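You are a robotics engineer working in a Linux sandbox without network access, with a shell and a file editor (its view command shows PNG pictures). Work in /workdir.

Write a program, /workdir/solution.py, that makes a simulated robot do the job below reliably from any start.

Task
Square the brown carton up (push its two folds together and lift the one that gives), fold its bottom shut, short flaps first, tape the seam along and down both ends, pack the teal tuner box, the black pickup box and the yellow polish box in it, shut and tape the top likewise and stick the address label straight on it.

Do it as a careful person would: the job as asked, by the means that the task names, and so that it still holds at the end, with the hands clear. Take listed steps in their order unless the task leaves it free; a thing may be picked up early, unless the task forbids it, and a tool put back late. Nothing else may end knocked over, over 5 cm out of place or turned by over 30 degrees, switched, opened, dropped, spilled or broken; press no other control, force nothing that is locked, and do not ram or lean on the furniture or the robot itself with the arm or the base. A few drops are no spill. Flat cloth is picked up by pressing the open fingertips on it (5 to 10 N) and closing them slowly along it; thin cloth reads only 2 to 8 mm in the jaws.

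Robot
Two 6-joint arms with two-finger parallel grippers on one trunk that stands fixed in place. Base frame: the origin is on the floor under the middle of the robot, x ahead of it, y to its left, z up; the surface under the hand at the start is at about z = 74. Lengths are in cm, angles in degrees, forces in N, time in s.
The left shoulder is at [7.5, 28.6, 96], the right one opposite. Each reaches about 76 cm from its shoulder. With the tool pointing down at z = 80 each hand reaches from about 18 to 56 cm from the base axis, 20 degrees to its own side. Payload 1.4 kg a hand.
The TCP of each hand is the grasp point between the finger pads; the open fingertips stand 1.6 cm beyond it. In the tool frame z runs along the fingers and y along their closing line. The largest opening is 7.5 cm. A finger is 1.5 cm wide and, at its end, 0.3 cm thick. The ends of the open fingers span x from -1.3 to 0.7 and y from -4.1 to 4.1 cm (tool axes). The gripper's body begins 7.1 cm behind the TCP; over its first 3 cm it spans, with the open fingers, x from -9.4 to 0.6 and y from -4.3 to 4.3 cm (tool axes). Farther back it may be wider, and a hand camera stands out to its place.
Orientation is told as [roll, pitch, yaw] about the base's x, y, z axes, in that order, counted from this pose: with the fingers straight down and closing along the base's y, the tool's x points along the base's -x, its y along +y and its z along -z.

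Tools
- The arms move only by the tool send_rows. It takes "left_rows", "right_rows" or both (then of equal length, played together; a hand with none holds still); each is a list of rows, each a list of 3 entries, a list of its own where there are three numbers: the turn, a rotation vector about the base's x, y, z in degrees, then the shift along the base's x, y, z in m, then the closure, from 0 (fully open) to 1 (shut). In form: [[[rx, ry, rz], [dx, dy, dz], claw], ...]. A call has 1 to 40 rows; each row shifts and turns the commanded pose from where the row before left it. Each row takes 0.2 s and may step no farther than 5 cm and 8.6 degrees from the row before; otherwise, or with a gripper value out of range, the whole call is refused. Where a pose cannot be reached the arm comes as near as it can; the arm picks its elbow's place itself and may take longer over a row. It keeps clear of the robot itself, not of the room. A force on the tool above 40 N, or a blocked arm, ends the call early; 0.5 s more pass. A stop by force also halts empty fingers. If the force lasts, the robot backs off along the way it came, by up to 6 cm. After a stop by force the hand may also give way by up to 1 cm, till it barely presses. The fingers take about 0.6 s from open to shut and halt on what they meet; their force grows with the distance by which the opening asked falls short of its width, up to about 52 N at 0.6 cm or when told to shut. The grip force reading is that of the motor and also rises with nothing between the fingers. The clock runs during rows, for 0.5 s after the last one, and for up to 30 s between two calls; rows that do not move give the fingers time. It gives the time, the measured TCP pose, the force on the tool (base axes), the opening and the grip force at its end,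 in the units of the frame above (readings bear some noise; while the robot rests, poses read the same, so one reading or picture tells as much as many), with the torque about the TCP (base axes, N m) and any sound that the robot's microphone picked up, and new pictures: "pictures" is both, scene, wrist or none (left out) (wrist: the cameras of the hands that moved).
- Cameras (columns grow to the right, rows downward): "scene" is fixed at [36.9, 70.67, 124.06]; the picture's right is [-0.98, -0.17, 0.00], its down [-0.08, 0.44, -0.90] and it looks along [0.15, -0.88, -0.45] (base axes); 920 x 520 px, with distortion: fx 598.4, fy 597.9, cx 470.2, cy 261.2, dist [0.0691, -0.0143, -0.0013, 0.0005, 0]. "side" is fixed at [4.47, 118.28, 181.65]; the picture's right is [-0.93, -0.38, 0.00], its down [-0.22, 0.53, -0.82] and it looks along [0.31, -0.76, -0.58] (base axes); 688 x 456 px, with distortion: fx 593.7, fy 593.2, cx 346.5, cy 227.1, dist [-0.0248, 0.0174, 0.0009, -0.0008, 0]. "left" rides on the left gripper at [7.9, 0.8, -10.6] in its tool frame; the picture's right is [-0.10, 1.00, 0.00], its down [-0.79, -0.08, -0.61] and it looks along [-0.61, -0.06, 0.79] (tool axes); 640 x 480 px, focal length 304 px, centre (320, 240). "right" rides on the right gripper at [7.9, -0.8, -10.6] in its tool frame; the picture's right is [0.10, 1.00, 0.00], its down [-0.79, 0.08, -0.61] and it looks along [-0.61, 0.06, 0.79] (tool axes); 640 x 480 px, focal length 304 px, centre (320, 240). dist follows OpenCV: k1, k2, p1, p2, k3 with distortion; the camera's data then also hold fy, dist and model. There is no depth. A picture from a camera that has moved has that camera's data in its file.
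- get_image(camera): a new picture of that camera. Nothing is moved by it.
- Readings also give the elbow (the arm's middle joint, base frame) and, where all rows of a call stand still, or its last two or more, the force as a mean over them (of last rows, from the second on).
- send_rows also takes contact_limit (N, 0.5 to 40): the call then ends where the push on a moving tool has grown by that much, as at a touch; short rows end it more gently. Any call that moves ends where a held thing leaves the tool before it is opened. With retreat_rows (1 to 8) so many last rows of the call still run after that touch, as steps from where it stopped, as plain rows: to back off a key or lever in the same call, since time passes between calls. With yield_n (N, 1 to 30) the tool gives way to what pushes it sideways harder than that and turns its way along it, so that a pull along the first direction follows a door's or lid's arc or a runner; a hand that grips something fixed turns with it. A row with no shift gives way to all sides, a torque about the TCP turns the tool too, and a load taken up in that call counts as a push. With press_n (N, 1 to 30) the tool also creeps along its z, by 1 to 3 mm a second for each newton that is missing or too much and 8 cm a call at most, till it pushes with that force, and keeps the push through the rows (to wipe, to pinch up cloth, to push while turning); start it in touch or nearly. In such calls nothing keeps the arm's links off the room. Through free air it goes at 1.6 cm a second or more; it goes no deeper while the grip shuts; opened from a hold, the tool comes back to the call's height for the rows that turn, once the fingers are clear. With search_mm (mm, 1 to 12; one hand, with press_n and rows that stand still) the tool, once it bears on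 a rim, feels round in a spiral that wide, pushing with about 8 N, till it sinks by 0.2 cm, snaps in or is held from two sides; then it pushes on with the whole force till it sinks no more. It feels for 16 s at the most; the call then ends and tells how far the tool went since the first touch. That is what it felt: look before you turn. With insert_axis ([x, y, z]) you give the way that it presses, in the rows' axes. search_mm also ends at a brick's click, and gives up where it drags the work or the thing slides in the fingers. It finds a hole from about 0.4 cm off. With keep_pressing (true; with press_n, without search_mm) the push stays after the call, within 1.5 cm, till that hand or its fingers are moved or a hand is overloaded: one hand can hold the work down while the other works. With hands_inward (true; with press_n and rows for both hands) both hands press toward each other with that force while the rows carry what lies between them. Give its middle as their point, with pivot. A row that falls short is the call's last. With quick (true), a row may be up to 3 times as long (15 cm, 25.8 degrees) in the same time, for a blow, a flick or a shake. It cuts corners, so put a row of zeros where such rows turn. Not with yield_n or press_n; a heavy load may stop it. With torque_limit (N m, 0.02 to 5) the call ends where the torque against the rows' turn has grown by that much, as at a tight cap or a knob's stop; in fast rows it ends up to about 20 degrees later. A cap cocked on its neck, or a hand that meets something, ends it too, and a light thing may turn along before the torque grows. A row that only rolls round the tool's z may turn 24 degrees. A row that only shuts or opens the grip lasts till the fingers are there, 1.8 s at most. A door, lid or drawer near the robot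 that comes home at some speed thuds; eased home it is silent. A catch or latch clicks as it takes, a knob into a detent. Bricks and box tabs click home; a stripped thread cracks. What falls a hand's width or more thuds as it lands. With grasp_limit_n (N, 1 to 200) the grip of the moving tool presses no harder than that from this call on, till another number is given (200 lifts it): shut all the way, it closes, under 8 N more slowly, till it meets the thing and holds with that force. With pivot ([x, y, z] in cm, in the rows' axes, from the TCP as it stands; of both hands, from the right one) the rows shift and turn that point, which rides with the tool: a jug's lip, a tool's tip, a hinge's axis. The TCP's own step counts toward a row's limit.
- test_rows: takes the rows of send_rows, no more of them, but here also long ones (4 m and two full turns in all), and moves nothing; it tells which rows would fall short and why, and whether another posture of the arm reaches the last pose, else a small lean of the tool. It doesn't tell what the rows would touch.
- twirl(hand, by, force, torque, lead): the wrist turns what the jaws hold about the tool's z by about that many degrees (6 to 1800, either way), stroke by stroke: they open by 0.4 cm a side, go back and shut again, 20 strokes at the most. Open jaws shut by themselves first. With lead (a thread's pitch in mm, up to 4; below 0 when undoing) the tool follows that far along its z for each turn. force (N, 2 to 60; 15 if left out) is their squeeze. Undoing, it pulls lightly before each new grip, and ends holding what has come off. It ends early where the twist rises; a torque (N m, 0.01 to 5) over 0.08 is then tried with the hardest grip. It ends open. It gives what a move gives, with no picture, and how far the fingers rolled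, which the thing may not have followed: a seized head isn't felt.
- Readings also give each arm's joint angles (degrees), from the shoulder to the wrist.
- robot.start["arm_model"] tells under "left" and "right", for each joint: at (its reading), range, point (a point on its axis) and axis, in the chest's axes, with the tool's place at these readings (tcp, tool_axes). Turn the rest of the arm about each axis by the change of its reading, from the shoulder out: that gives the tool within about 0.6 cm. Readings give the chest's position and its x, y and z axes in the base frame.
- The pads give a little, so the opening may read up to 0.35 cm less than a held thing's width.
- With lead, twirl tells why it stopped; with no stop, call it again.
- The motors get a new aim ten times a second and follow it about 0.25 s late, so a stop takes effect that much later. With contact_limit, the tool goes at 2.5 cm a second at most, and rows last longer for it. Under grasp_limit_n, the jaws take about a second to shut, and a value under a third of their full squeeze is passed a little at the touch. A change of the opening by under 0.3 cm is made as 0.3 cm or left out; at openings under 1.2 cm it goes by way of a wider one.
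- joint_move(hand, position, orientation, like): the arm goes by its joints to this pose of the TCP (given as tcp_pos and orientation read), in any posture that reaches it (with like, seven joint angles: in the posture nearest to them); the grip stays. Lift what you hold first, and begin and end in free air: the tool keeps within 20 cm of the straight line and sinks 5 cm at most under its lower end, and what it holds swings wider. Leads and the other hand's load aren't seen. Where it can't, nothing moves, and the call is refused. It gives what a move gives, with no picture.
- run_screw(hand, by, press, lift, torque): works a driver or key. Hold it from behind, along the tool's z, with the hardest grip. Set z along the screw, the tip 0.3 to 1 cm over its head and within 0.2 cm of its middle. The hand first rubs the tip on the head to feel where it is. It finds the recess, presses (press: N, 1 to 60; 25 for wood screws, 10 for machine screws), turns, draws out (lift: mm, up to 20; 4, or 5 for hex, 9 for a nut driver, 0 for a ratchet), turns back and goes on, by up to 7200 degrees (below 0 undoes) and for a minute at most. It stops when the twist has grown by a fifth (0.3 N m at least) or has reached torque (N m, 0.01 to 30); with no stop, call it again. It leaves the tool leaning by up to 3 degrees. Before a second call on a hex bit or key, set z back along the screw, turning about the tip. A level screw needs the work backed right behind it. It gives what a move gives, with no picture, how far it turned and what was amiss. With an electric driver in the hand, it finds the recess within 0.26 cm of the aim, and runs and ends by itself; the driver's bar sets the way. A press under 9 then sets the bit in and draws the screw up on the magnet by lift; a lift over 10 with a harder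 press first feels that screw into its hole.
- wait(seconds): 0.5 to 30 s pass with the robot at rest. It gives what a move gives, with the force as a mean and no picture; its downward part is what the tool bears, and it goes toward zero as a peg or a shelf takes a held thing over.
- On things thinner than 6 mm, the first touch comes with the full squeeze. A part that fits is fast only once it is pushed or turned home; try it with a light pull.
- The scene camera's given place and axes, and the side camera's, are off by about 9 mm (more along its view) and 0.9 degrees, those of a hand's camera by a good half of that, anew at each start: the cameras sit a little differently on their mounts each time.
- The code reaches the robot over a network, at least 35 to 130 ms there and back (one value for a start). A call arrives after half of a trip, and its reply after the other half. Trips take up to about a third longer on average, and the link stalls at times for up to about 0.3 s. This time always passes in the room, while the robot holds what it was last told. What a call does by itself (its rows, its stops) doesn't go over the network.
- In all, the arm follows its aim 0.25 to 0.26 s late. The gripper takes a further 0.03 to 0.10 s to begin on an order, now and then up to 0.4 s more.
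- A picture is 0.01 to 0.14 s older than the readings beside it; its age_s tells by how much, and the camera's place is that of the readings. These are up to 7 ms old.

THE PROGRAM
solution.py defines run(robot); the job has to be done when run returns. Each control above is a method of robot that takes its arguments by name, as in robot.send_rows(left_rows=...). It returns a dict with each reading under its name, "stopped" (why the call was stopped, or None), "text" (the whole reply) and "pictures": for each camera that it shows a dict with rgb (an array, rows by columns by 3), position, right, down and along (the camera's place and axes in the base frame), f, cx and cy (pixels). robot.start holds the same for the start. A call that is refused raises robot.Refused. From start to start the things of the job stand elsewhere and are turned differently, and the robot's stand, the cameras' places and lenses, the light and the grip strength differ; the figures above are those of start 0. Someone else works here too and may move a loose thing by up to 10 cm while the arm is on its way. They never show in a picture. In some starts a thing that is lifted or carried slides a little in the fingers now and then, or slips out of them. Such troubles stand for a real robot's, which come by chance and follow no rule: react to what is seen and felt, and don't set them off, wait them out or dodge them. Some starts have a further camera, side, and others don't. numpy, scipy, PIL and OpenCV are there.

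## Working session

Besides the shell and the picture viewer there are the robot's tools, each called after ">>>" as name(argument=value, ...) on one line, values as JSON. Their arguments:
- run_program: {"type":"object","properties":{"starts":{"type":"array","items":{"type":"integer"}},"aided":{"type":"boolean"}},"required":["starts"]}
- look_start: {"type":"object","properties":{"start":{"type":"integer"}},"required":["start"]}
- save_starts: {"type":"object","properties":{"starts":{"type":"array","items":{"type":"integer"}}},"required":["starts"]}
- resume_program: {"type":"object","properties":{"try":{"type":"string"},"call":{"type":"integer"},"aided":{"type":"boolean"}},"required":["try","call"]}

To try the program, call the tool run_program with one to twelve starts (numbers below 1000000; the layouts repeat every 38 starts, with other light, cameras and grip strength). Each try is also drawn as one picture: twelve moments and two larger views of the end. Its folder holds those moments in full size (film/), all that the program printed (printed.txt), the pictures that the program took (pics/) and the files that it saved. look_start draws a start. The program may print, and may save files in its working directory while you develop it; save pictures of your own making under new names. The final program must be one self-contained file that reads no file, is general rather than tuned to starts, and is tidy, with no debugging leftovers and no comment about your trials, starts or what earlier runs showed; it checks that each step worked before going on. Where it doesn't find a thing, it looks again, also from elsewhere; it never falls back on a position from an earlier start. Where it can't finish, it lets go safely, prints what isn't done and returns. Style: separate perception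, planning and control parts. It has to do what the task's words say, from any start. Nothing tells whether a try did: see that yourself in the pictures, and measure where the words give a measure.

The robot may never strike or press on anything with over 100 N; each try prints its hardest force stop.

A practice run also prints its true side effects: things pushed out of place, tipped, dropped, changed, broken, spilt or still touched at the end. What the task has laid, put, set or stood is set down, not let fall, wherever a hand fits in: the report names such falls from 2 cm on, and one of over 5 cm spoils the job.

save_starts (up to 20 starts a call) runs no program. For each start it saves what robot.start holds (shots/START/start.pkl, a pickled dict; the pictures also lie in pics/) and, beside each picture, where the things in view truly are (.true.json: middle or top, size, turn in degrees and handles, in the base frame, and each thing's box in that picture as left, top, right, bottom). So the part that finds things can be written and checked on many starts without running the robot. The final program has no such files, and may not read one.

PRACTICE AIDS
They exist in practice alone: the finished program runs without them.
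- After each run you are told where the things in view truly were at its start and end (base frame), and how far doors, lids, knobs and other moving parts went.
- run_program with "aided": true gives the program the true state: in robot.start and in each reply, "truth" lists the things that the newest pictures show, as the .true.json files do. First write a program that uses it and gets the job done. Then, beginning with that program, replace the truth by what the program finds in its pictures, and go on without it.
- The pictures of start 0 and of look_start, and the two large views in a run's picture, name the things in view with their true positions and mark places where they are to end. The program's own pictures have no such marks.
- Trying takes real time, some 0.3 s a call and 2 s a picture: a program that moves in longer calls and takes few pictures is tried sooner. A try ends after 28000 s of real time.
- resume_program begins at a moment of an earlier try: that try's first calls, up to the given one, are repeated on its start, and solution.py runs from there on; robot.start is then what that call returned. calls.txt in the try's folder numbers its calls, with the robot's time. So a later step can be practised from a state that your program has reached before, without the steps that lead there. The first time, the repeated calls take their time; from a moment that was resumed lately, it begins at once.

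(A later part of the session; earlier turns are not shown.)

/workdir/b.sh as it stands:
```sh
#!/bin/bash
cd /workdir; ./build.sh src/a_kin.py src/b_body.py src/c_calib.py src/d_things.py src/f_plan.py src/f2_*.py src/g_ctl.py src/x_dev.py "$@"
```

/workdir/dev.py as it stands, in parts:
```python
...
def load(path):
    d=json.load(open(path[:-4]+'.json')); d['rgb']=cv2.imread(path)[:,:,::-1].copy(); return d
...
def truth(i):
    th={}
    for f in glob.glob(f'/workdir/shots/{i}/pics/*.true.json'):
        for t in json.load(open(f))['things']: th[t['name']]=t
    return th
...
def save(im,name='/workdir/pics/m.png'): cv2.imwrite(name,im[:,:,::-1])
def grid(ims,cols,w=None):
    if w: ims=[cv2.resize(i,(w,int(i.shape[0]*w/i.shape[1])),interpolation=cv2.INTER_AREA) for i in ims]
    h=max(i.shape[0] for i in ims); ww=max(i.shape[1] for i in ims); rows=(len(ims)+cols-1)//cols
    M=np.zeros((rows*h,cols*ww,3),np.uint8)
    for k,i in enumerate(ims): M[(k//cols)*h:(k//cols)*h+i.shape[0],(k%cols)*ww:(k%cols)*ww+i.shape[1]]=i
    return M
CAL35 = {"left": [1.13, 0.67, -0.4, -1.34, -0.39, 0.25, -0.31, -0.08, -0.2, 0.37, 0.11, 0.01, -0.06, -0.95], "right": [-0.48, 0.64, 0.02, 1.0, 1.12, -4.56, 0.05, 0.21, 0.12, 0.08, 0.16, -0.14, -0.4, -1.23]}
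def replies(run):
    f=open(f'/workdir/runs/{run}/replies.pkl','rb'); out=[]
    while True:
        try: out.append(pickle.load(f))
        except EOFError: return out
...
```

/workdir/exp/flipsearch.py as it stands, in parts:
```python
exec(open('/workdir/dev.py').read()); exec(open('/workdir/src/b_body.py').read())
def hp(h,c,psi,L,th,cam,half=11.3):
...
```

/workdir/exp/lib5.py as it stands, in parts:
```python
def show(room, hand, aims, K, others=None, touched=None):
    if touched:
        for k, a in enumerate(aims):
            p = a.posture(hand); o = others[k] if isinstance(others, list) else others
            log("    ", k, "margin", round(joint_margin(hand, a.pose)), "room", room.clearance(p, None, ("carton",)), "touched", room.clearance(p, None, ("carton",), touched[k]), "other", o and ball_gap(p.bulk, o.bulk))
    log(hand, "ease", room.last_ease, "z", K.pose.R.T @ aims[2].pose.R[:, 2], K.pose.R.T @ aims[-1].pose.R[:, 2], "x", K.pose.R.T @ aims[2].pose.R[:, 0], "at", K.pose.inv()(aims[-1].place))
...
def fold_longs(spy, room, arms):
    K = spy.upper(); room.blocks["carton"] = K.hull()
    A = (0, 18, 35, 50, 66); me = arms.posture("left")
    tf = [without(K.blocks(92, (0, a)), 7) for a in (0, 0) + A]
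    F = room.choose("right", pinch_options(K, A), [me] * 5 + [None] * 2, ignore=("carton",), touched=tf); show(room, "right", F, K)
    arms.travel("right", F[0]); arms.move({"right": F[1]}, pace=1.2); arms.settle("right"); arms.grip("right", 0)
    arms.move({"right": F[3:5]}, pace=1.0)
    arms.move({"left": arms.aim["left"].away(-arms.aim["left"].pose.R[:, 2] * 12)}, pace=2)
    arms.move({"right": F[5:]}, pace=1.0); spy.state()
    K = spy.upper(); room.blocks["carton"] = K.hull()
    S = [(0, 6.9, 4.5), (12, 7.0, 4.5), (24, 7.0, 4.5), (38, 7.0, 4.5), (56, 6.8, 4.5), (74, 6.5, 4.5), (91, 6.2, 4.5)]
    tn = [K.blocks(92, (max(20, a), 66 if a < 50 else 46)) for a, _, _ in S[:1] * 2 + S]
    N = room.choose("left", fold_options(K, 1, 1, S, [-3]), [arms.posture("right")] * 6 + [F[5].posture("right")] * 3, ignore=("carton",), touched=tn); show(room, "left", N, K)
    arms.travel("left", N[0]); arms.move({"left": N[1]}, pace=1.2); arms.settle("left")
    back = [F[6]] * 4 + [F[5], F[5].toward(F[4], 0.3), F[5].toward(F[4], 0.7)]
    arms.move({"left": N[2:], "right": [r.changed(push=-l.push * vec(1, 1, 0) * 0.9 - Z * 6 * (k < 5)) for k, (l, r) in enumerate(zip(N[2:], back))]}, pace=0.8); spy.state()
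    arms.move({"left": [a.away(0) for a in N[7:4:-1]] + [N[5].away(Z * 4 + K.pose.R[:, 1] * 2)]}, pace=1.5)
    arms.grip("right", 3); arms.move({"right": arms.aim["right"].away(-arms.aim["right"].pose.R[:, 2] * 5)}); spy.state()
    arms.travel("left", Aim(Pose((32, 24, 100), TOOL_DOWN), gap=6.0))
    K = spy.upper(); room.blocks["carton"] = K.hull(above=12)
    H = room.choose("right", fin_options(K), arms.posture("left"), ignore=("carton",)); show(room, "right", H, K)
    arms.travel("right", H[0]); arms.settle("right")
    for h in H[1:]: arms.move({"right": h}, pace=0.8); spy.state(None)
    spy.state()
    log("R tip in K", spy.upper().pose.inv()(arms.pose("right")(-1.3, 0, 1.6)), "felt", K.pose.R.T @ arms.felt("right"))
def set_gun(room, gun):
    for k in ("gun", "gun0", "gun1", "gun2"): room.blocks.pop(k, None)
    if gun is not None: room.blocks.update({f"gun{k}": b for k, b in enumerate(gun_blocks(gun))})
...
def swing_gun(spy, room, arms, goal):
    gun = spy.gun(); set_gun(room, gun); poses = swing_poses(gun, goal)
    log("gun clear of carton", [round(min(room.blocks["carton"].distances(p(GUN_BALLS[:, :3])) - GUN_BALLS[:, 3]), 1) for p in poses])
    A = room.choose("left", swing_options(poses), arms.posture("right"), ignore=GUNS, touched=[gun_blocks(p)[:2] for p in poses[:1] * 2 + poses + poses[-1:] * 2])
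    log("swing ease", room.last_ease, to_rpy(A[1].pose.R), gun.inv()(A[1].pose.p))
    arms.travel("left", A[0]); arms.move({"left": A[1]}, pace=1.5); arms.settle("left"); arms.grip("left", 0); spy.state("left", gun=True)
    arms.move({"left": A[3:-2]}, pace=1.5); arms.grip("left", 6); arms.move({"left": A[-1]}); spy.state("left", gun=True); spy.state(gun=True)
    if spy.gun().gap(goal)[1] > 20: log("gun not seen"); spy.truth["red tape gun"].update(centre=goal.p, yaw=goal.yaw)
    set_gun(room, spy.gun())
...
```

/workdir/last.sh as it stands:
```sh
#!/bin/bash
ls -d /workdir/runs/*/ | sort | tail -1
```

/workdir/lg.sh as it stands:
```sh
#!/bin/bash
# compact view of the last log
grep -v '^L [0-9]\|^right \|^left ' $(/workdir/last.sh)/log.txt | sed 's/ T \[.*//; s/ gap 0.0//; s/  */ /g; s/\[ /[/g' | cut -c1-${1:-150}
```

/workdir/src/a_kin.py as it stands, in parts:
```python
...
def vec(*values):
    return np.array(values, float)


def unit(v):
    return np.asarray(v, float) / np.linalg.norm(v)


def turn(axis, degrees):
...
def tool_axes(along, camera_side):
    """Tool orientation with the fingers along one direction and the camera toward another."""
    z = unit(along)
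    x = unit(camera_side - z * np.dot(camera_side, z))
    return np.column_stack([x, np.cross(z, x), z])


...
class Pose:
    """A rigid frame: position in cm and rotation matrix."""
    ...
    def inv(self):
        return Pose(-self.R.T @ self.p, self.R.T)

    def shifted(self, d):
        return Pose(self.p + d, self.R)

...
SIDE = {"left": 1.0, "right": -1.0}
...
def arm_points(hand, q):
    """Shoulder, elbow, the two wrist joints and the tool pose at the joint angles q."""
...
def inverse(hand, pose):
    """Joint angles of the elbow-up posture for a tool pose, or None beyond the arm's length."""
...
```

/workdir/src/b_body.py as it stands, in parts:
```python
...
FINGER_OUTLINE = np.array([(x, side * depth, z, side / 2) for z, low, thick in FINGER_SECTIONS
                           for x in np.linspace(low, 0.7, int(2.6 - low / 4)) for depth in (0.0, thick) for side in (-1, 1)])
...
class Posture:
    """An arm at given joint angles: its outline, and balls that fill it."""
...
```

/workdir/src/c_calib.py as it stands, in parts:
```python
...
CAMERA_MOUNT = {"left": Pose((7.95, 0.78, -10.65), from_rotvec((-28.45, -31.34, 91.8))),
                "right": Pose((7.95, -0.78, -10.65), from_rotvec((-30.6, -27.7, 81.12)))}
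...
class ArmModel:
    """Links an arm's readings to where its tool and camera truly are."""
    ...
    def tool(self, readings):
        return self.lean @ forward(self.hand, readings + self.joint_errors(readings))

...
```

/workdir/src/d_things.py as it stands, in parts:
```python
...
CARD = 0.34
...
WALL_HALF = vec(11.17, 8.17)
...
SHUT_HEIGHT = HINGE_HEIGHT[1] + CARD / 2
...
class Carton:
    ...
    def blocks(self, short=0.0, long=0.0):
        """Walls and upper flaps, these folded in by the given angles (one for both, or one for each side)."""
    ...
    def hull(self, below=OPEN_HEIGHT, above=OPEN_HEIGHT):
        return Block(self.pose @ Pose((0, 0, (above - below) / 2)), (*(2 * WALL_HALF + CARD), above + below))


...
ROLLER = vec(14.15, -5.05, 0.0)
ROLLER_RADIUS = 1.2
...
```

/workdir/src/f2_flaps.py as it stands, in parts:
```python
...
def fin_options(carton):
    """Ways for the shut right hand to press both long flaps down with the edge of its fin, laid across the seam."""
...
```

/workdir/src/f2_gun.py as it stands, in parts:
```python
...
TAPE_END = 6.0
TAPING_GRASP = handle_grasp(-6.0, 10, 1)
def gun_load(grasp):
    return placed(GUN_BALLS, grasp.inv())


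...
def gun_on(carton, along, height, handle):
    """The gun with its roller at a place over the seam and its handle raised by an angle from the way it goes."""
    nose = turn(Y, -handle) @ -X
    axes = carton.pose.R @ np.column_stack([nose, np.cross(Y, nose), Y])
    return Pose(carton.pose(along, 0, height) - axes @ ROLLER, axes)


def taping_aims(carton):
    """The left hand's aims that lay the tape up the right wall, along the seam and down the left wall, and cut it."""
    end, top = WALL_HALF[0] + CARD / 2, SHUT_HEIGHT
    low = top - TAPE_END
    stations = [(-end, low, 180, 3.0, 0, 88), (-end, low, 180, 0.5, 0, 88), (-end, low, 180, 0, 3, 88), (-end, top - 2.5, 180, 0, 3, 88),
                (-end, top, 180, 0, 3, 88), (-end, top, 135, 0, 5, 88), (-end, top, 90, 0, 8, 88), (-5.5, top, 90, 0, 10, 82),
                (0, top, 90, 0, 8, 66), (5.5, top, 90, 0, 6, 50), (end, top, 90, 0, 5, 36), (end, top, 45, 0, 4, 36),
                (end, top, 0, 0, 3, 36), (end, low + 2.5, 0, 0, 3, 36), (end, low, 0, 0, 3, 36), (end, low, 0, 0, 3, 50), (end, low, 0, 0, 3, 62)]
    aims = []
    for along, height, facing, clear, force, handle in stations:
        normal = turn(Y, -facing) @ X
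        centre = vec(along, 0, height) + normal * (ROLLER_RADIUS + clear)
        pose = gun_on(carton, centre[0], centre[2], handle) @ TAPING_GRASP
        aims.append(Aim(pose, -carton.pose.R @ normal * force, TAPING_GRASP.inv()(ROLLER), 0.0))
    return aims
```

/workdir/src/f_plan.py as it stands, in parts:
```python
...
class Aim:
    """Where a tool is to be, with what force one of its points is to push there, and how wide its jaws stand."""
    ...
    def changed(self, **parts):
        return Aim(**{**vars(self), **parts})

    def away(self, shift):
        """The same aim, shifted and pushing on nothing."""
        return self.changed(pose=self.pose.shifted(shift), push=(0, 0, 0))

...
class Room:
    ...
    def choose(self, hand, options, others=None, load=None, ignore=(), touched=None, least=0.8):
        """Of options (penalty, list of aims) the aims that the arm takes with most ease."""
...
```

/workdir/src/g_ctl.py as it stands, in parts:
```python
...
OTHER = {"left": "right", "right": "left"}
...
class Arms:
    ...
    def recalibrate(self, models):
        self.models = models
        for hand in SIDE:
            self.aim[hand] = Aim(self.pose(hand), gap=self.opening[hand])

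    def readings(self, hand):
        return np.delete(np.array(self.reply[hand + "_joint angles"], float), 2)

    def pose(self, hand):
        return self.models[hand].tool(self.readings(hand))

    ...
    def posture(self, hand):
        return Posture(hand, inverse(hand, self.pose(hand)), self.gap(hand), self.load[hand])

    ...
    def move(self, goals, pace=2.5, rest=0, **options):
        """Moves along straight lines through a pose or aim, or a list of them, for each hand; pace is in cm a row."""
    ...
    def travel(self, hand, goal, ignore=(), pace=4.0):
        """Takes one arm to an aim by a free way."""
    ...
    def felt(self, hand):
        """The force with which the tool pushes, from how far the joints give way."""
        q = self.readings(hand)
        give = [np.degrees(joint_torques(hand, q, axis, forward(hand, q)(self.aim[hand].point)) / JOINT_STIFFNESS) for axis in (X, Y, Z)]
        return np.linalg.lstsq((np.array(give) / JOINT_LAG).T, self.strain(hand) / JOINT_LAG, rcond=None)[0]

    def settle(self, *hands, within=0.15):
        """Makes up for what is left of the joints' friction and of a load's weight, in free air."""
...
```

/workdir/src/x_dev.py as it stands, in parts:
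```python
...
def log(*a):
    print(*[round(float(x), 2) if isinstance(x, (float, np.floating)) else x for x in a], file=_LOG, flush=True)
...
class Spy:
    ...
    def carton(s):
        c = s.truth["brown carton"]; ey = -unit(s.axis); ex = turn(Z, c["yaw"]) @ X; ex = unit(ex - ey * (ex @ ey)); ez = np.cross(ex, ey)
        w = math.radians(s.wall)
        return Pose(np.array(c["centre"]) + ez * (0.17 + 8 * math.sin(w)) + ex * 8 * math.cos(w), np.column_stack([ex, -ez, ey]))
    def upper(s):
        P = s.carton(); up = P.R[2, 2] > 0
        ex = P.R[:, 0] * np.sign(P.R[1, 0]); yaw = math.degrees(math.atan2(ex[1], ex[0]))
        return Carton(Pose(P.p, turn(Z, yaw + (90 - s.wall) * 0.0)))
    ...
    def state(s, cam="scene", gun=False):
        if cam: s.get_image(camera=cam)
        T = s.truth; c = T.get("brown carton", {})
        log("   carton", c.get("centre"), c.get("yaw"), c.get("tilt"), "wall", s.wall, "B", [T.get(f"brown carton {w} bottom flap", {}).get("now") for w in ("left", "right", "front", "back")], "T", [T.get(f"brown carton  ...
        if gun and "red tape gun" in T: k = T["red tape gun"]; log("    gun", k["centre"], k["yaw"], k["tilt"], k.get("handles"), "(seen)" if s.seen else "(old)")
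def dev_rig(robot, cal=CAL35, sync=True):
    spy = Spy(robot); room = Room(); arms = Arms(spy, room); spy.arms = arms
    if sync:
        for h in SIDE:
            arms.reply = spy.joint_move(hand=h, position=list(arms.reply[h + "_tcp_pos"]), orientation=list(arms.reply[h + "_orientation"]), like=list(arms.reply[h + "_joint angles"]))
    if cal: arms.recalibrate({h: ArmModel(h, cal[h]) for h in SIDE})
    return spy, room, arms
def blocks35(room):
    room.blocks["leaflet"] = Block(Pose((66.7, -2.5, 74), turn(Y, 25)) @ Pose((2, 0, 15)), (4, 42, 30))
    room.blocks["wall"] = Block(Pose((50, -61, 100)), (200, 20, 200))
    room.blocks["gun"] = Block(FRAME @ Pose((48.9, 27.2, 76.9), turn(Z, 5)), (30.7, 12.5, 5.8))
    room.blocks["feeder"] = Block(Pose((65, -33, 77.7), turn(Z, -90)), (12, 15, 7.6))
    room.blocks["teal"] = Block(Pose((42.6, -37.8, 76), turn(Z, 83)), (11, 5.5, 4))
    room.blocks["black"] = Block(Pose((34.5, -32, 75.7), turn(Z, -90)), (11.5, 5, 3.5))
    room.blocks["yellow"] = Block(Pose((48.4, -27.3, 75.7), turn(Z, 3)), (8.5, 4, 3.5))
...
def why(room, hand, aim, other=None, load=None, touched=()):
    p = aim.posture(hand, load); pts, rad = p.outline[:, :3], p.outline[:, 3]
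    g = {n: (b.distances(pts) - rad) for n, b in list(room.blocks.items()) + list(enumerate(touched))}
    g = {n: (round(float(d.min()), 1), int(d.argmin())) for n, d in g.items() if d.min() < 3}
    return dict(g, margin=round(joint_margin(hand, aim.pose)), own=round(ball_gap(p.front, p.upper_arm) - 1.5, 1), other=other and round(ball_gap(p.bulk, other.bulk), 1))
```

View /tmp/m.png

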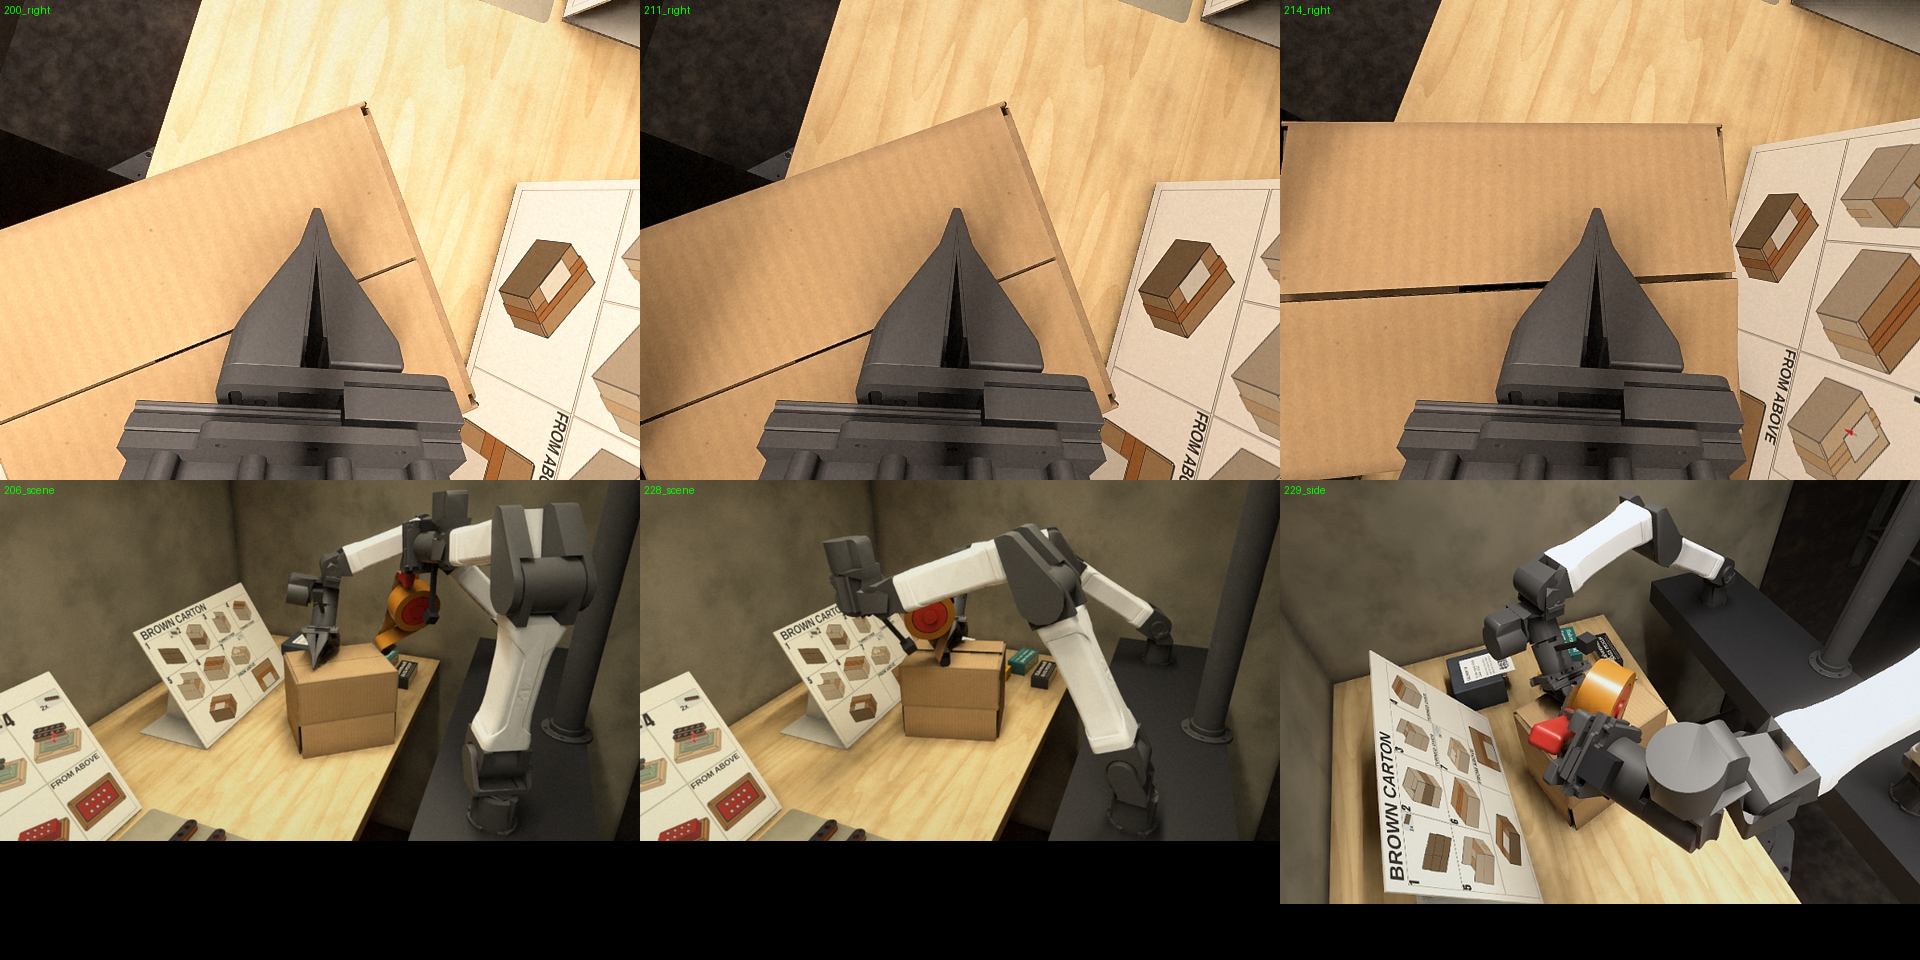

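```bash
cd /workdir && python3 - <<'E'
s=open('src/f2_gun.py').read()
s=s[:s.index("def taping_aims")]+'''def taping_aims(carton):
    """The left hand's aims that lay the tape up the right wall, along the seam and down the left wall, and cut it."""
    end, top = WALL_HALF[0] + CARD / 2 + ROLLER_RADIUS, SHUT_HEIGHT + ROLLER_RADIUS
    low = SHUT_HEIGHT - TAPE_END
    stations = [(-end - 3, low, 0, 0, 88), (-end - 0.5, low, 0, 0, 88), (-end, low, 4, 0, 88), (-end, top - 3, 4, 2, 88),
                (-end, top - 1, 3, 2, 88), (1.2 - end, top + 0.3, 2, 0, 88), (3.5 - end, top, 2, -3, 88), (-5.5, top, 2, -9, 82),
                (-1, top, 2, -8, 68), (5.5, top, 2, -6, 50), (end - 2.2, top, 2, -4, 38), (end + 0.3, top - 0.6, 1, -2, 36),
                (end + 0.2, top - 3, -1, -2, 36), (end, top - 4.5, -3, -2, 36), (end, low, -3, -2, 36), (end, low, -3, -2, 50), (end, low, -3, -2, 62)]
    return [Aim(gun_on(carton, along, height, handle) @ TAPING_GRASP, carton.pose.R @ vec(ahead, 0, up), TAPING_GRASP.inv()(ROLLER), 0.0)
            for along, height, ahead, up, handle in stations]
'''
open('src/f2_gun.py','w').write(s)
E
cat > exp/e30.py <<'E'
def roller(spy, arms):
    K = spy.upper(); P = arms.pose("left") @ TAPING_GRASP.inv(); h = K.pose.R.T @ -P.R[:, 0]
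    log("    roller", K.pose.inv()(P(ROLLER)), "h", round(math.degrees(math.atan2(h[2], h[0]))), "felt", K.pose.R.T @ arms.felt("left"), "true", K.pose.inv()(vec(*spy.truth["red tape gun"]["centre"])) - K.pose.inv()(P.p) if spy.seen else "")
def look_at(spy, room, arms, hand, point, direction, dist, ignore=()):
    opts = []
    for a, b, roll in itertools.product((0, -20, 20, -40, 40), (0, -15, 15, -30), range(0, 360, 30)):
        d = turn(Z, a) @ turn(np.cross(Z, direction), b) @ unit(direction)
        R = tool_axes(d, np.cross(d, Z)) @ turn(Z, roll) @ turn(X, -15)
        opts.append(((abs(a) + abs(b)) / 40, [Aim(Pose(point - d * dist, R) @ CAMERA_MOUNT[hand].inv(), gap=arms.opening[hand])]))
    a = room.choose(hand, opts, arms.posture(OTHER[hand]), ignore=ignore, least=2.0)[0]
    arms.travel(hand, a); spy.state(hand)
def run(robot):
    spy, room, arms = dev_rig(robot); blocks35(room); set_gun(room, None)
    arms.opening["left"] = 0; arms.recalibrate(arms.models)
    arms.load["left"] = gun_load(TAPING_GRASP); arms.weight["left"] = (3.0, TAPING_GRASP.inv()(0.5, -1, 0))
    spy.state(); K = spy.upper(); room.blocks["carton"] = K.hull(above=5.5)
    T = taping_aims(K); Lp = [t.posture("left", arms.load["left"]) for t in T]
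    H = room.choose("right", fin_options(K), Lp[7], ignore=("carton",)); show(room, "right", H, K)
    side = H[-1].changed(pose=H[-1].pose.shifted(-K.pose.R[:, 1] * 8), push=-Z * 12)
    for k, t in enumerate(T): log(k, why(room, "left", t, (H[-1] if k <= 7 else side).posture("right"), arms.load["left"]))
    arms.move({"right": H[-2:]}, pace=0.8); spy.state(); log("R tip in K", spy.upper().pose.inv()(arms.pose("right")(-1.3, 0, 1.6)), "felt", K.pose.R.T @ arms.felt("right"))
    arms.travel("left", T[0]); roller(spy, arms); arms.settle("left"); spy.state(); roller(spy, arms)
    for k, t in enumerate(T[1:], 1):
        arms.move({"left": t}, pace=0.7); log("station", k); spy.state("scene" if k in (2, 4, 6, 7, 10, 14, 16) else None); roller(spy, arms)
        if k == 7:
            arms.move({"right": [H[-1].away(Z * 0.6), side.away(Z * 0.6), side]}, pace=1.2); spy.state(); spy.state("right")
    arms.move({"left": T[-1].away(K.pose.R[:, 0] * 4)}, pace=0.7); spy.state(); spy.state("side"); roller(spy, arms)
E
./b.sh exp/lib5.py exp/e30.py && GAP=2.18 python3 mock.py runs/054_start35 && head -24 /tmp/mock/log.txt | cut -c1-200
```

```text
mock ok; robot time 49 cpu 1
   carton [36.8, 5.7, 87.1] -143.1 90 wall 90.0 B [89.1, 89.2, 80.9, 80.5] T [1.1, -0.0, 0.9, 3.2]
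right ease 1.47 z [ 0.29  0.62 -0.73] [ 0.29  0.62 -0.73] x [0.31 0.66 0.68] at [7.   2.6  5.27]
0 {'carton': (2.9, 338), 'margin': 51, 'own': 24.4, 'other': 2.3}
1 {'carton': (0.4, 338), 'margin': 50, 'own': 24.3, 'other': 2.7}
2 {'carton': (-0.1, 338), 'margin': 50, 'own': 24.3, 'other': 2.7}
3 {'carton': (-0.1, 338), 'margin': 58, 'own': 25.2, 'other': 2.5}
4 {'carton': (-0.1, 338), 'margin': 62, 'own': 25.5, 'other': 2.4}
5 {'carton': (-0.0, 337), 'margin': 65, 'own': 25.7, 'other': 2.0}
6 {'carton': (-0.3, 337), 'margin': 64, 'own': 25.6, 'other': 2.3}
7 {'carton': (-0.3, 337), 'margin': 65, 'own': 25.6, 'other': 3.6}
8 {'carton': (-0.3, 338), 'margin': 57, 'own': 25.8, 'other': 4.0}
9 {'carton': (-0.3, 337), 'margin': 38, 'own': 25.2, 'other': 1.5}
10 {'carton': (-0.3, 337), 'margin': 28, 'own': 23.0, 'other': 2.2}
11 {'carton': (0.2, 338), 'margin': 22, 'own': 22.4, 'other': 4.3}
12 {'carton': (0.1, 338), 'margin': 26, 'own': 23.0, 'other': 4.0}
13 {'carton': (-0.2, 340), 'margin': 26, 'own': 23.4, 'other': 4.2}
14 {'carton': (-0.2, 340), 'margin': 26, 'own': 23.9, 'other': 5.6}
15 {'carton': (-0.9, 339), 'margin': 32, 'own': 26.1, 'other': 3.8}
16 {'carton': (-1.4, 339), 'margin': 38, 'own': 26.0, 'other': 2.4}
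#4 t213 r tip [45.8   2.8  87.54] [ -3.  28. -82.] F [-3. -2. 26.] gap 2.18 
   carton [36.8, 5.7, 87.1] -143.1 90 wall 90.0 B [89.1, 89.2, 80.9, 80.5] T [1.1, -0.0, 0.9, 3.2]
R tip in K [ 5.03 -0.32 -0.04] felt [-0.33 -0.38  0.19]
#6 t220 l tip [ 28.53 -13.78 108.07] [-24. -82. -29.] F [ 0. -0. -8.] gap 2.18 
    roller [-16.1   -1.33   0.57] h 87 felt [ 0.32  0.03 -3.06] true [ 29.31  24.21 -18.36]
```

>>> resume_program(try="runs/054_start35", call=151, aided=true)

```text
start 35: the program ran to its end; ended at 263 s after 39 calls; force stops 0; side effects: post carton back bottom is still touched; post gun is still touched; picture: runs/056_start35/film.png
truly, at the start (base frame, cm): brown carton middle [46.5, 5.5, 74.2], turned -90.0 degrees; teal tuner box middle [42.6, -37.8, 76.0], turned 83.0 degrees; brown carton inside top [42.0, 5.5, 82.3], turned -90.0 degrees; black pickup box middle [34.5, -32.0, 75.7], turned -90.0 degrees; yellow polish box middle [48.4, -27.3, 75.7], turned 3.0 degrees; address label middle [63.5, -33.0, 81.5], turned -90.0 degrees; brown carton front bottom flap middle [37.4, 5.5, 74.2], turned to 0.0 degrees (shut 90.0, open 0.0); brown carton left bottom flap middle [37.8, 8.5, 74.8], turned to 0.0 degrees (shut 90.0, open 0.0); brown carton back bottom flap middle [37.4, -10.5, 75.1], turned to 0.0 degrees (shut 90.0, open 0.0); brown carton left wall middle [46.5, 8.5, 74.8], turned to 2.0 degrees (shut 90.0, open 0.0); brown carton back wall middle [46.5, -10.5, 75.1], turned to 178.0 degrees (shut 90.0, open 0.0); brown carton back top flap middle [55.6, -10.5, 75.1], turned to 0.0 degrees (shut 90.0, open 0.0); brown carton left top flap middle [55.2, 8.5, 74.8], turned to 0.0 degrees (shut 90.0, open 0.0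); brown carton front top flap middle [55.6, 5.5, 74.2], turned to 0.0 degrees (shut 90.0, open 0.0); red tape gun middle [48.9, 27.2, 76.9], turned 5.0 degrees; label feeder middle [66.1, -33.0, 77.7], turned -90.0 degrees
truly, at the end (base frame, cm): brown carton middle [37.3, 6.5, 87.1], turned -143.0 degrees; teal tuner box middle [42.6, -37.8, 76.0], turned 83.0 degrees; brown carton inside top [42.2, 0.0, 91.6], turned -143.0 degrees; black pickup box middle [34.5, -32.0, 75.7], turned -90.0 degrees; yellow polish box middle [48.5, -28.6, 75.7], turned -1.0 degrees; address label middle [63.5, -33.0, 81.5], turned -90.0 degrees; brown carton left bottom flap middle [47.9, 4.2, 91.8], turned to 89.9 degrees (shut 90.0, open 0.0); brown carton back bottom flap middle [44.6, -3.4, 92.2], turned to 90.2 degrees (shut 90.0, open 0.0); red tape gun middle [57.4, 10.5, 101.7], turned -118.0 degrees; brown carton left wall middle [51.1, 6.7, 87.1], turned to 89.7 degrees (shut 90.0, open 0.0); brown carton back wall middle [47.0, -6.6, 87.1], turned to 90.3 degrees (shut 90.0, open 0.0); brown carton front bottom flap middle [39.2, 3.9, 94.6], turned to 53.2 degrees (shut 90.0, open 0.0); brown carton right bottom flap middle [36.5, -4.3, 91.8], turned to 89.9 degrees (shut 90.0, open 0.0); brown carton left top flap middle [51.0, 6.6, 78.4], turned to 1.1 degrees (shut 90.0, open 0.0); brown carton right wall middle [33.2, -6.7, 87.1], turned to 89.7 degrees (shut 90.0, open 0.0); brown carton front top flap middle [37.3, 6.5, 78.0], turned to 0.8 degrees (shut 90.0, open 0.0)
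truly, parts that move: brown carton front bottom flap turns from 90 (shut) to 0 (open) degrees: 0 at the start, 0 to 90.3 on the way, 53.2 at the end; brown carton left bottom flap turns from 90 (shut) to 0 (open) degrees: 0 at the start, 0 to 90 on the way, 89.9 at the end; brown carton back bottom flap turns from 90 (shut) to 0 (open) degrees: 0 at the start, 0 to 90.3 on the way, 90.2 at the end; brown carton left wall turns from 90 (shut) to 0 (open) degrees: 2 at the start, 2 to 90 on the way, 89.7 at the end; brown carton back wall turns from 90 (shut) to 0 (open) degrees: 178 at the start, 90 to 178 on the way, 90.3 at the end; brown carton back top flap turns from 90 (shut) to 0 (open) degrees: 0 at the start, 0 to 0 on the way, 0 at the end; brown carton left top flap turns from 90 (shut) to 0 (open) degrees: 0 at the start, 0 to 1.1 on the way, 1.1 at the end; brown carton front top flap turns from 90 (shut) to 0 (open) degrees: 0 at the start, -6.5 to 1.4 on the way, 0.8 at the end
```

```bash
cd /workdir && ./lg.sh 140 | tail -n +19 | grep -v '^station' | sed 's/ carton .* B /B/' ; P=$(./last.sh)pics; ls $P/*.png | xargs -n1 basename | tr '\n' ' '
```

```text
#4 t215 r tip [45.22 5.08 91.47] [-2. 37. -80.] F [-2. 0. 27.] 
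B[89.8, 89.8, 90.1, 88.5]
R tip in K [5.82 2.31 3.77] felt [2.23 1.13 -14.94]
#6 t224 l tip [28.2 -13.15 106.42] [-6. -79. -47.] F [-1. 2. -4.] gap 2.18 
 ['the right forearm leant on something, up to 11 N']
 roller [-15.4 1.61 -0.88] h 89 felt [-0.07 -2.56 -1.86] true [-0.12 -1.43 -0.16]
#7 t225 l tip [28.37 -13.15 106.22] [-9. -79. -44.] F [-2. 4. -6.] gap 2.18 
#8 t226 l tip [28.42 -13.28 106.31] [-11. -79. -42.] F [-0. -0. -3.] gap 2.18 
#9 t227 l tip [28.33 -13.33 106.4 ] [-11. -79. -42.] F [0. 4. -5.] gap 2.18 
B[90.0, 90.0, 90.3, 90.2]
 roller [-15.75 1.44 -0.95] h 88 felt [0.2 -2.19 -1.69] true [0.04 -1.48 -0.17]
#11 t228 l tip [30.38 -11.86 106.35] [-10. -79. -43.] F [0. -1. -4.] gap 2.18 
B[90.0, 90.0, 90.3, 90.2]
 roller [-13.19 1.34 -1. ] h 88 felt [-0.27 1.77 2.97] true [-0.07 -1.51 -0.11]
#12 t229 l tip [30.87 -11.42 106.43] [-5. -79. -48.] F [-2. -4. -4.] gap 2.18 
B[90.0, 90.0, 90.3, 90.2]
 roller [-12.18 1.41 -0.87] h 89 felt [3.62 -1.55 -1.21] true [-0.39 -1.49 -0.06]
#14 t231 l tip [31.05 -11.54 111.32] [-7. -81. -46.] F [-3. -3. -6.] gap 2.18 
B[90.0, 90.0, 90.3, 90.2]
 roller [-12.17 0.65 3.96] h 89 felt [3.16 1.95 3.18] true [-0.39 -1.54 -0.1 ]
#15 t232 l tip [31.69 -11.06 113.6 ] [9. -81. -60.] F [-0. -0. -7.] gap 2.18 
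B[90.0, 90.0, 90.3, 90.2]
 roller [-10.57 0.65 6.37] h 91 felt [0.94 -1.16 -0.99] true [-0.03 -1.49 -0.2 ]
#17 t234 l tip [32.41 -10.26 113.75] [7. -79. -58.] F [-0. 0. -6.] gap 2.18 
B[90.0, 90.0, 90.3, 90.2]
 roller [-9.54 1.49 6.58] h 91 felt [-0.92 2.96 4.4 ] true [-0.07 -1.54 -0.11]
#18 t235 l tip [34.16 -8.98 113.51] [3. -79. -54.] F [-1. 2. -4.] gap 2.18 
B[90.0, 90.0, 90.3, 90.3]
 roller [-7.64 1.49 6.3 ] h 90 felt [0.2 0.41 -1.92] true [-0.16 -1.53 -0. ]
#20 t237 l tip [38.71 -5.83 113.5 ] [-28. -78. -24.] F [-3. 2. 1.] gap 2.18 
B[90.0, 90.0, 90.3, 90.3]
 roller [-4.32 1.14 6.03] h 84 felt [0.45 2.68 -5.72] true [-0.11 -1.54 0.2 ]
#22 t240 r tip [50.28 -0.5 92.2 ] [-0. 40. -79.] F [0. -1. 12.] 
B[90.0, 90.0, 53.3, 90.3]
B[90.0, 90.0, 53.3, 90.3]
#25 t244 l tip [46.57 -0.03 113.3 ] [-64. -69. 11.] F [-3. 0. 1.] gap 2.18 
B[90.0, 90.0, 53.3, 90.3]
 roller [0.91 -0.02 6. ] h 71 felt [1.03 4.49 -2.92] true [-0.19 -1.61 0.28]
#26 t248 l tip [54.56 6.49 110.42] [-77. -47. 18.] F [-10. -1. -5.] gap 2.18 
B[90.0, 90.0, 53.3, 90.3]
 roller [3.69 1.6 6. ] h 48 felt [5.05 -0.14 -2.05] true [-0.55 -1.51 0.29]
#27 t252 l tip [62.17 12.05 108.58] [-82. -38. 24.] F [3. -0. 1.] gap 2.18 
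B[90.0, 90.0, 53.2, 90.3]
 roller [10.29 0.8 6.15] h 39 felt [1.44 -1.59 -3.33] true [0.09 -1.26 0.2 ]
#29 t253 l tip [65.3 14.07 107.54] [-83. -40. 26.] F [-9. -2. -6.] gap 2.18 
B[90.0, 90.0, 53.2, 90.3]
 roller [14.4 -0.12 4.7 ] h 41 felt [0.67 1.52 1.37] true [-0.01 -1.11 0.14]
#30 t255 l tip [64.59 13.54 105.01] [-83. -38. 24.] F [5. -0. -3.] gap 2.18 
B[89.9, 89.9, 53.2, 90.2]
 roller [12.89 0.45 2.77] h 38 felt [0.77 1.58 1.66] true [0.19 -1.13 0.1 ]
#31 t256 l tip [64.23 13.33 103.64] [-83. -37. 24.] F [2. 1. -3.] gap 2.18 
B[89.9, 89.9, 53.2, 90.2]
 roller [12.3 0.6 1.57] h 38 felt [-1.5 0.96 0.23] true [0.22 -1.08 0.2 ]
#32 t257 l tip [64.24 13.33 100.99] [-83. -37. 24.] F [-0. -0. -2.] gap 2.18 
B[89.9, 89.9, 53.2, 90.2]
 roller [12.35 0.56 -1.13] h 38 felt [-1.62 0.96 0.07] true [0.15 -1.14 0.18]
#34 t259 l tip [61.44 11.14 103.89] [-78. -50. 22.] F [4. 2. -6.] gap 2.18 
B[89.9, 89.9, 53.2, 90.2]
 roller [12.62 0.31 -1.03] h 51 felt [-1.92 3.11 0.15] true [0.41 -0.98 0.05]
#35 t261 l tip [58.74 9.03 106.29] [-73. -63. 18.] F [9. 3. 0.] gap 2.18 
B[89.9, 89.9, 53.2, 90.2]
 roller [13.63 -0.19 -0.52] h 65 felt [-3.36 4.11 -1.08] true [0.48 -1.11 0.18]
#37 t263 l tip [61.5 11.21 106.17] [-72. -62. 16.] F [-6. 0. -6.] gap 2.18 
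B[89.9, 89.9, 53.2, 90.2]
B[89.9, 89.9, 53.2, 90.2]
 roller [16.73 0.31 -0.49] h 63 felt [0.02 2.1 0.31] true [0.02 -1.2 0.18]
188_left.png 191_scene.png 193_scene.png 199_scene.png 202_scene.png 205_scene.png 208_scene.png 210_scene.png 212_scene.png 213_right.png 217_scene.png 222_scene.png 225_scene.png 227_scene.png 228_side.png 
```

```bash
cd /workdir && cat > /tmp/p9.py <<'E'
exec(open('/workdir/dev.py').read())
import sys
run=sys.argv[1]; R=dict((n,r) for n,r,t in replies(run))
def ov(name,n,crop):
    r=R[max(k for k in R if k<=n)]
    d=load(f'/workdir/runs/{run}/pics/{name}.png'); im=cv2.resize(d['rgb'],None,fx=3,fy=3,interpolation=cv2.INTER_CUBIC)
    return im[crop[0]*3:crop[1]*3,crop[2]*3:crop[3]*3]
save(grid([ov('199_scene',10,(0,330,420,750)),ov('210_scene',20,(0,330,420,750))],2),'/tmp/m.png')
r=R[9]
for h in SIDE:
    q=np.delete(np.array(r[h+'_joint angles']),2); print(h,q,r[h+'_elbow'],[np.round(p,1) for p in arm_points(h,q)[:4]])
M={h:ArmModel(h,CAL35[h]) for h in SIDE}
L=Posture('left',inverse('left',M['left'].tool(np.delete(np.array(r['left_joint angles']),2))),2.2,gun_load(TAPING_GRASP))
Rr=Posture('right',inverse('right',M['right'].tool(np.delete(np.array(r['right_joint angles']),2))),0)
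D=cdist(L.bulk[:,:3],Rr.bulk[:,:3])-L.bulk[:,None,3]-Rr.bulk[None,:,3]
for k in np.argsort(D.ravel())[:8]:
    i,j=divmod(k,D.shape[1]); print(i-len(FINGER_OUTLINE),j-len(FINGER_OUTLINE),D[i,j].round(1),L.bulk[i],Rr.bulk[j])
E
python3 /tmp/p9.py 056_start35
```

```text
left [ 66.   -3.9 123.7 -18.2 104.    5.3] [6.1, 29.79, 122.32] [array([ 6.8, 28.2, 96. ]), array([  6.1,  29.8, 122.3]), array([ 15.9,   7.7, 115.4]), array([ 18.9,   1. , 113.9])]
right [ 26.6  45.7  65.8  56.5  51.5 113.4] [24.72, -20.6, 114.41] [array([  7.8, -29.1,  96. ]), array([ 24.7, -20.6, 114.4]), array([ 47. ,  -9.5, 111. ]), array([ 48.4,  -8.8, 103.8])]
21 6 2.4 [ 27.32 -11.53 114.4    1.7 ] [ 27.03 -19.63 116.61   4.3 ]
21 8 2.7 [ 27.32 -11.53 114.4    1.7 ] [ 31.78 -17.28 117.72   3.6 ]
21 7 2.9 [ 27.32 -11.53 114.4    1.7 ] [ 28.87 -18.72 119.02   4.1 ]
21 9 3.3 [ 27.32 -11.53 114.4    1.7 ] [ 34.28 -16.05 116.6    3.6 ]
22 6 3.3 [ 27.24 -11.56 111.9    1.7 ] [ 27.03 -19.63 116.61   4.3 ]
21 5 3.3 [ 27.32 -11.53 114.4    1.7 ] [ 24.78 -20.74 114.39   4.5 ]
22 5 3.6 [ 27.24 -11.56 111.9    1.7 ] [ 24.78 -20.74 114.39   4.5 ]
22 8 4.0 [ 27.24 -11.56 111.9    1.7 ] [ 31.78 -17.28 117.72   3.6 ]
```

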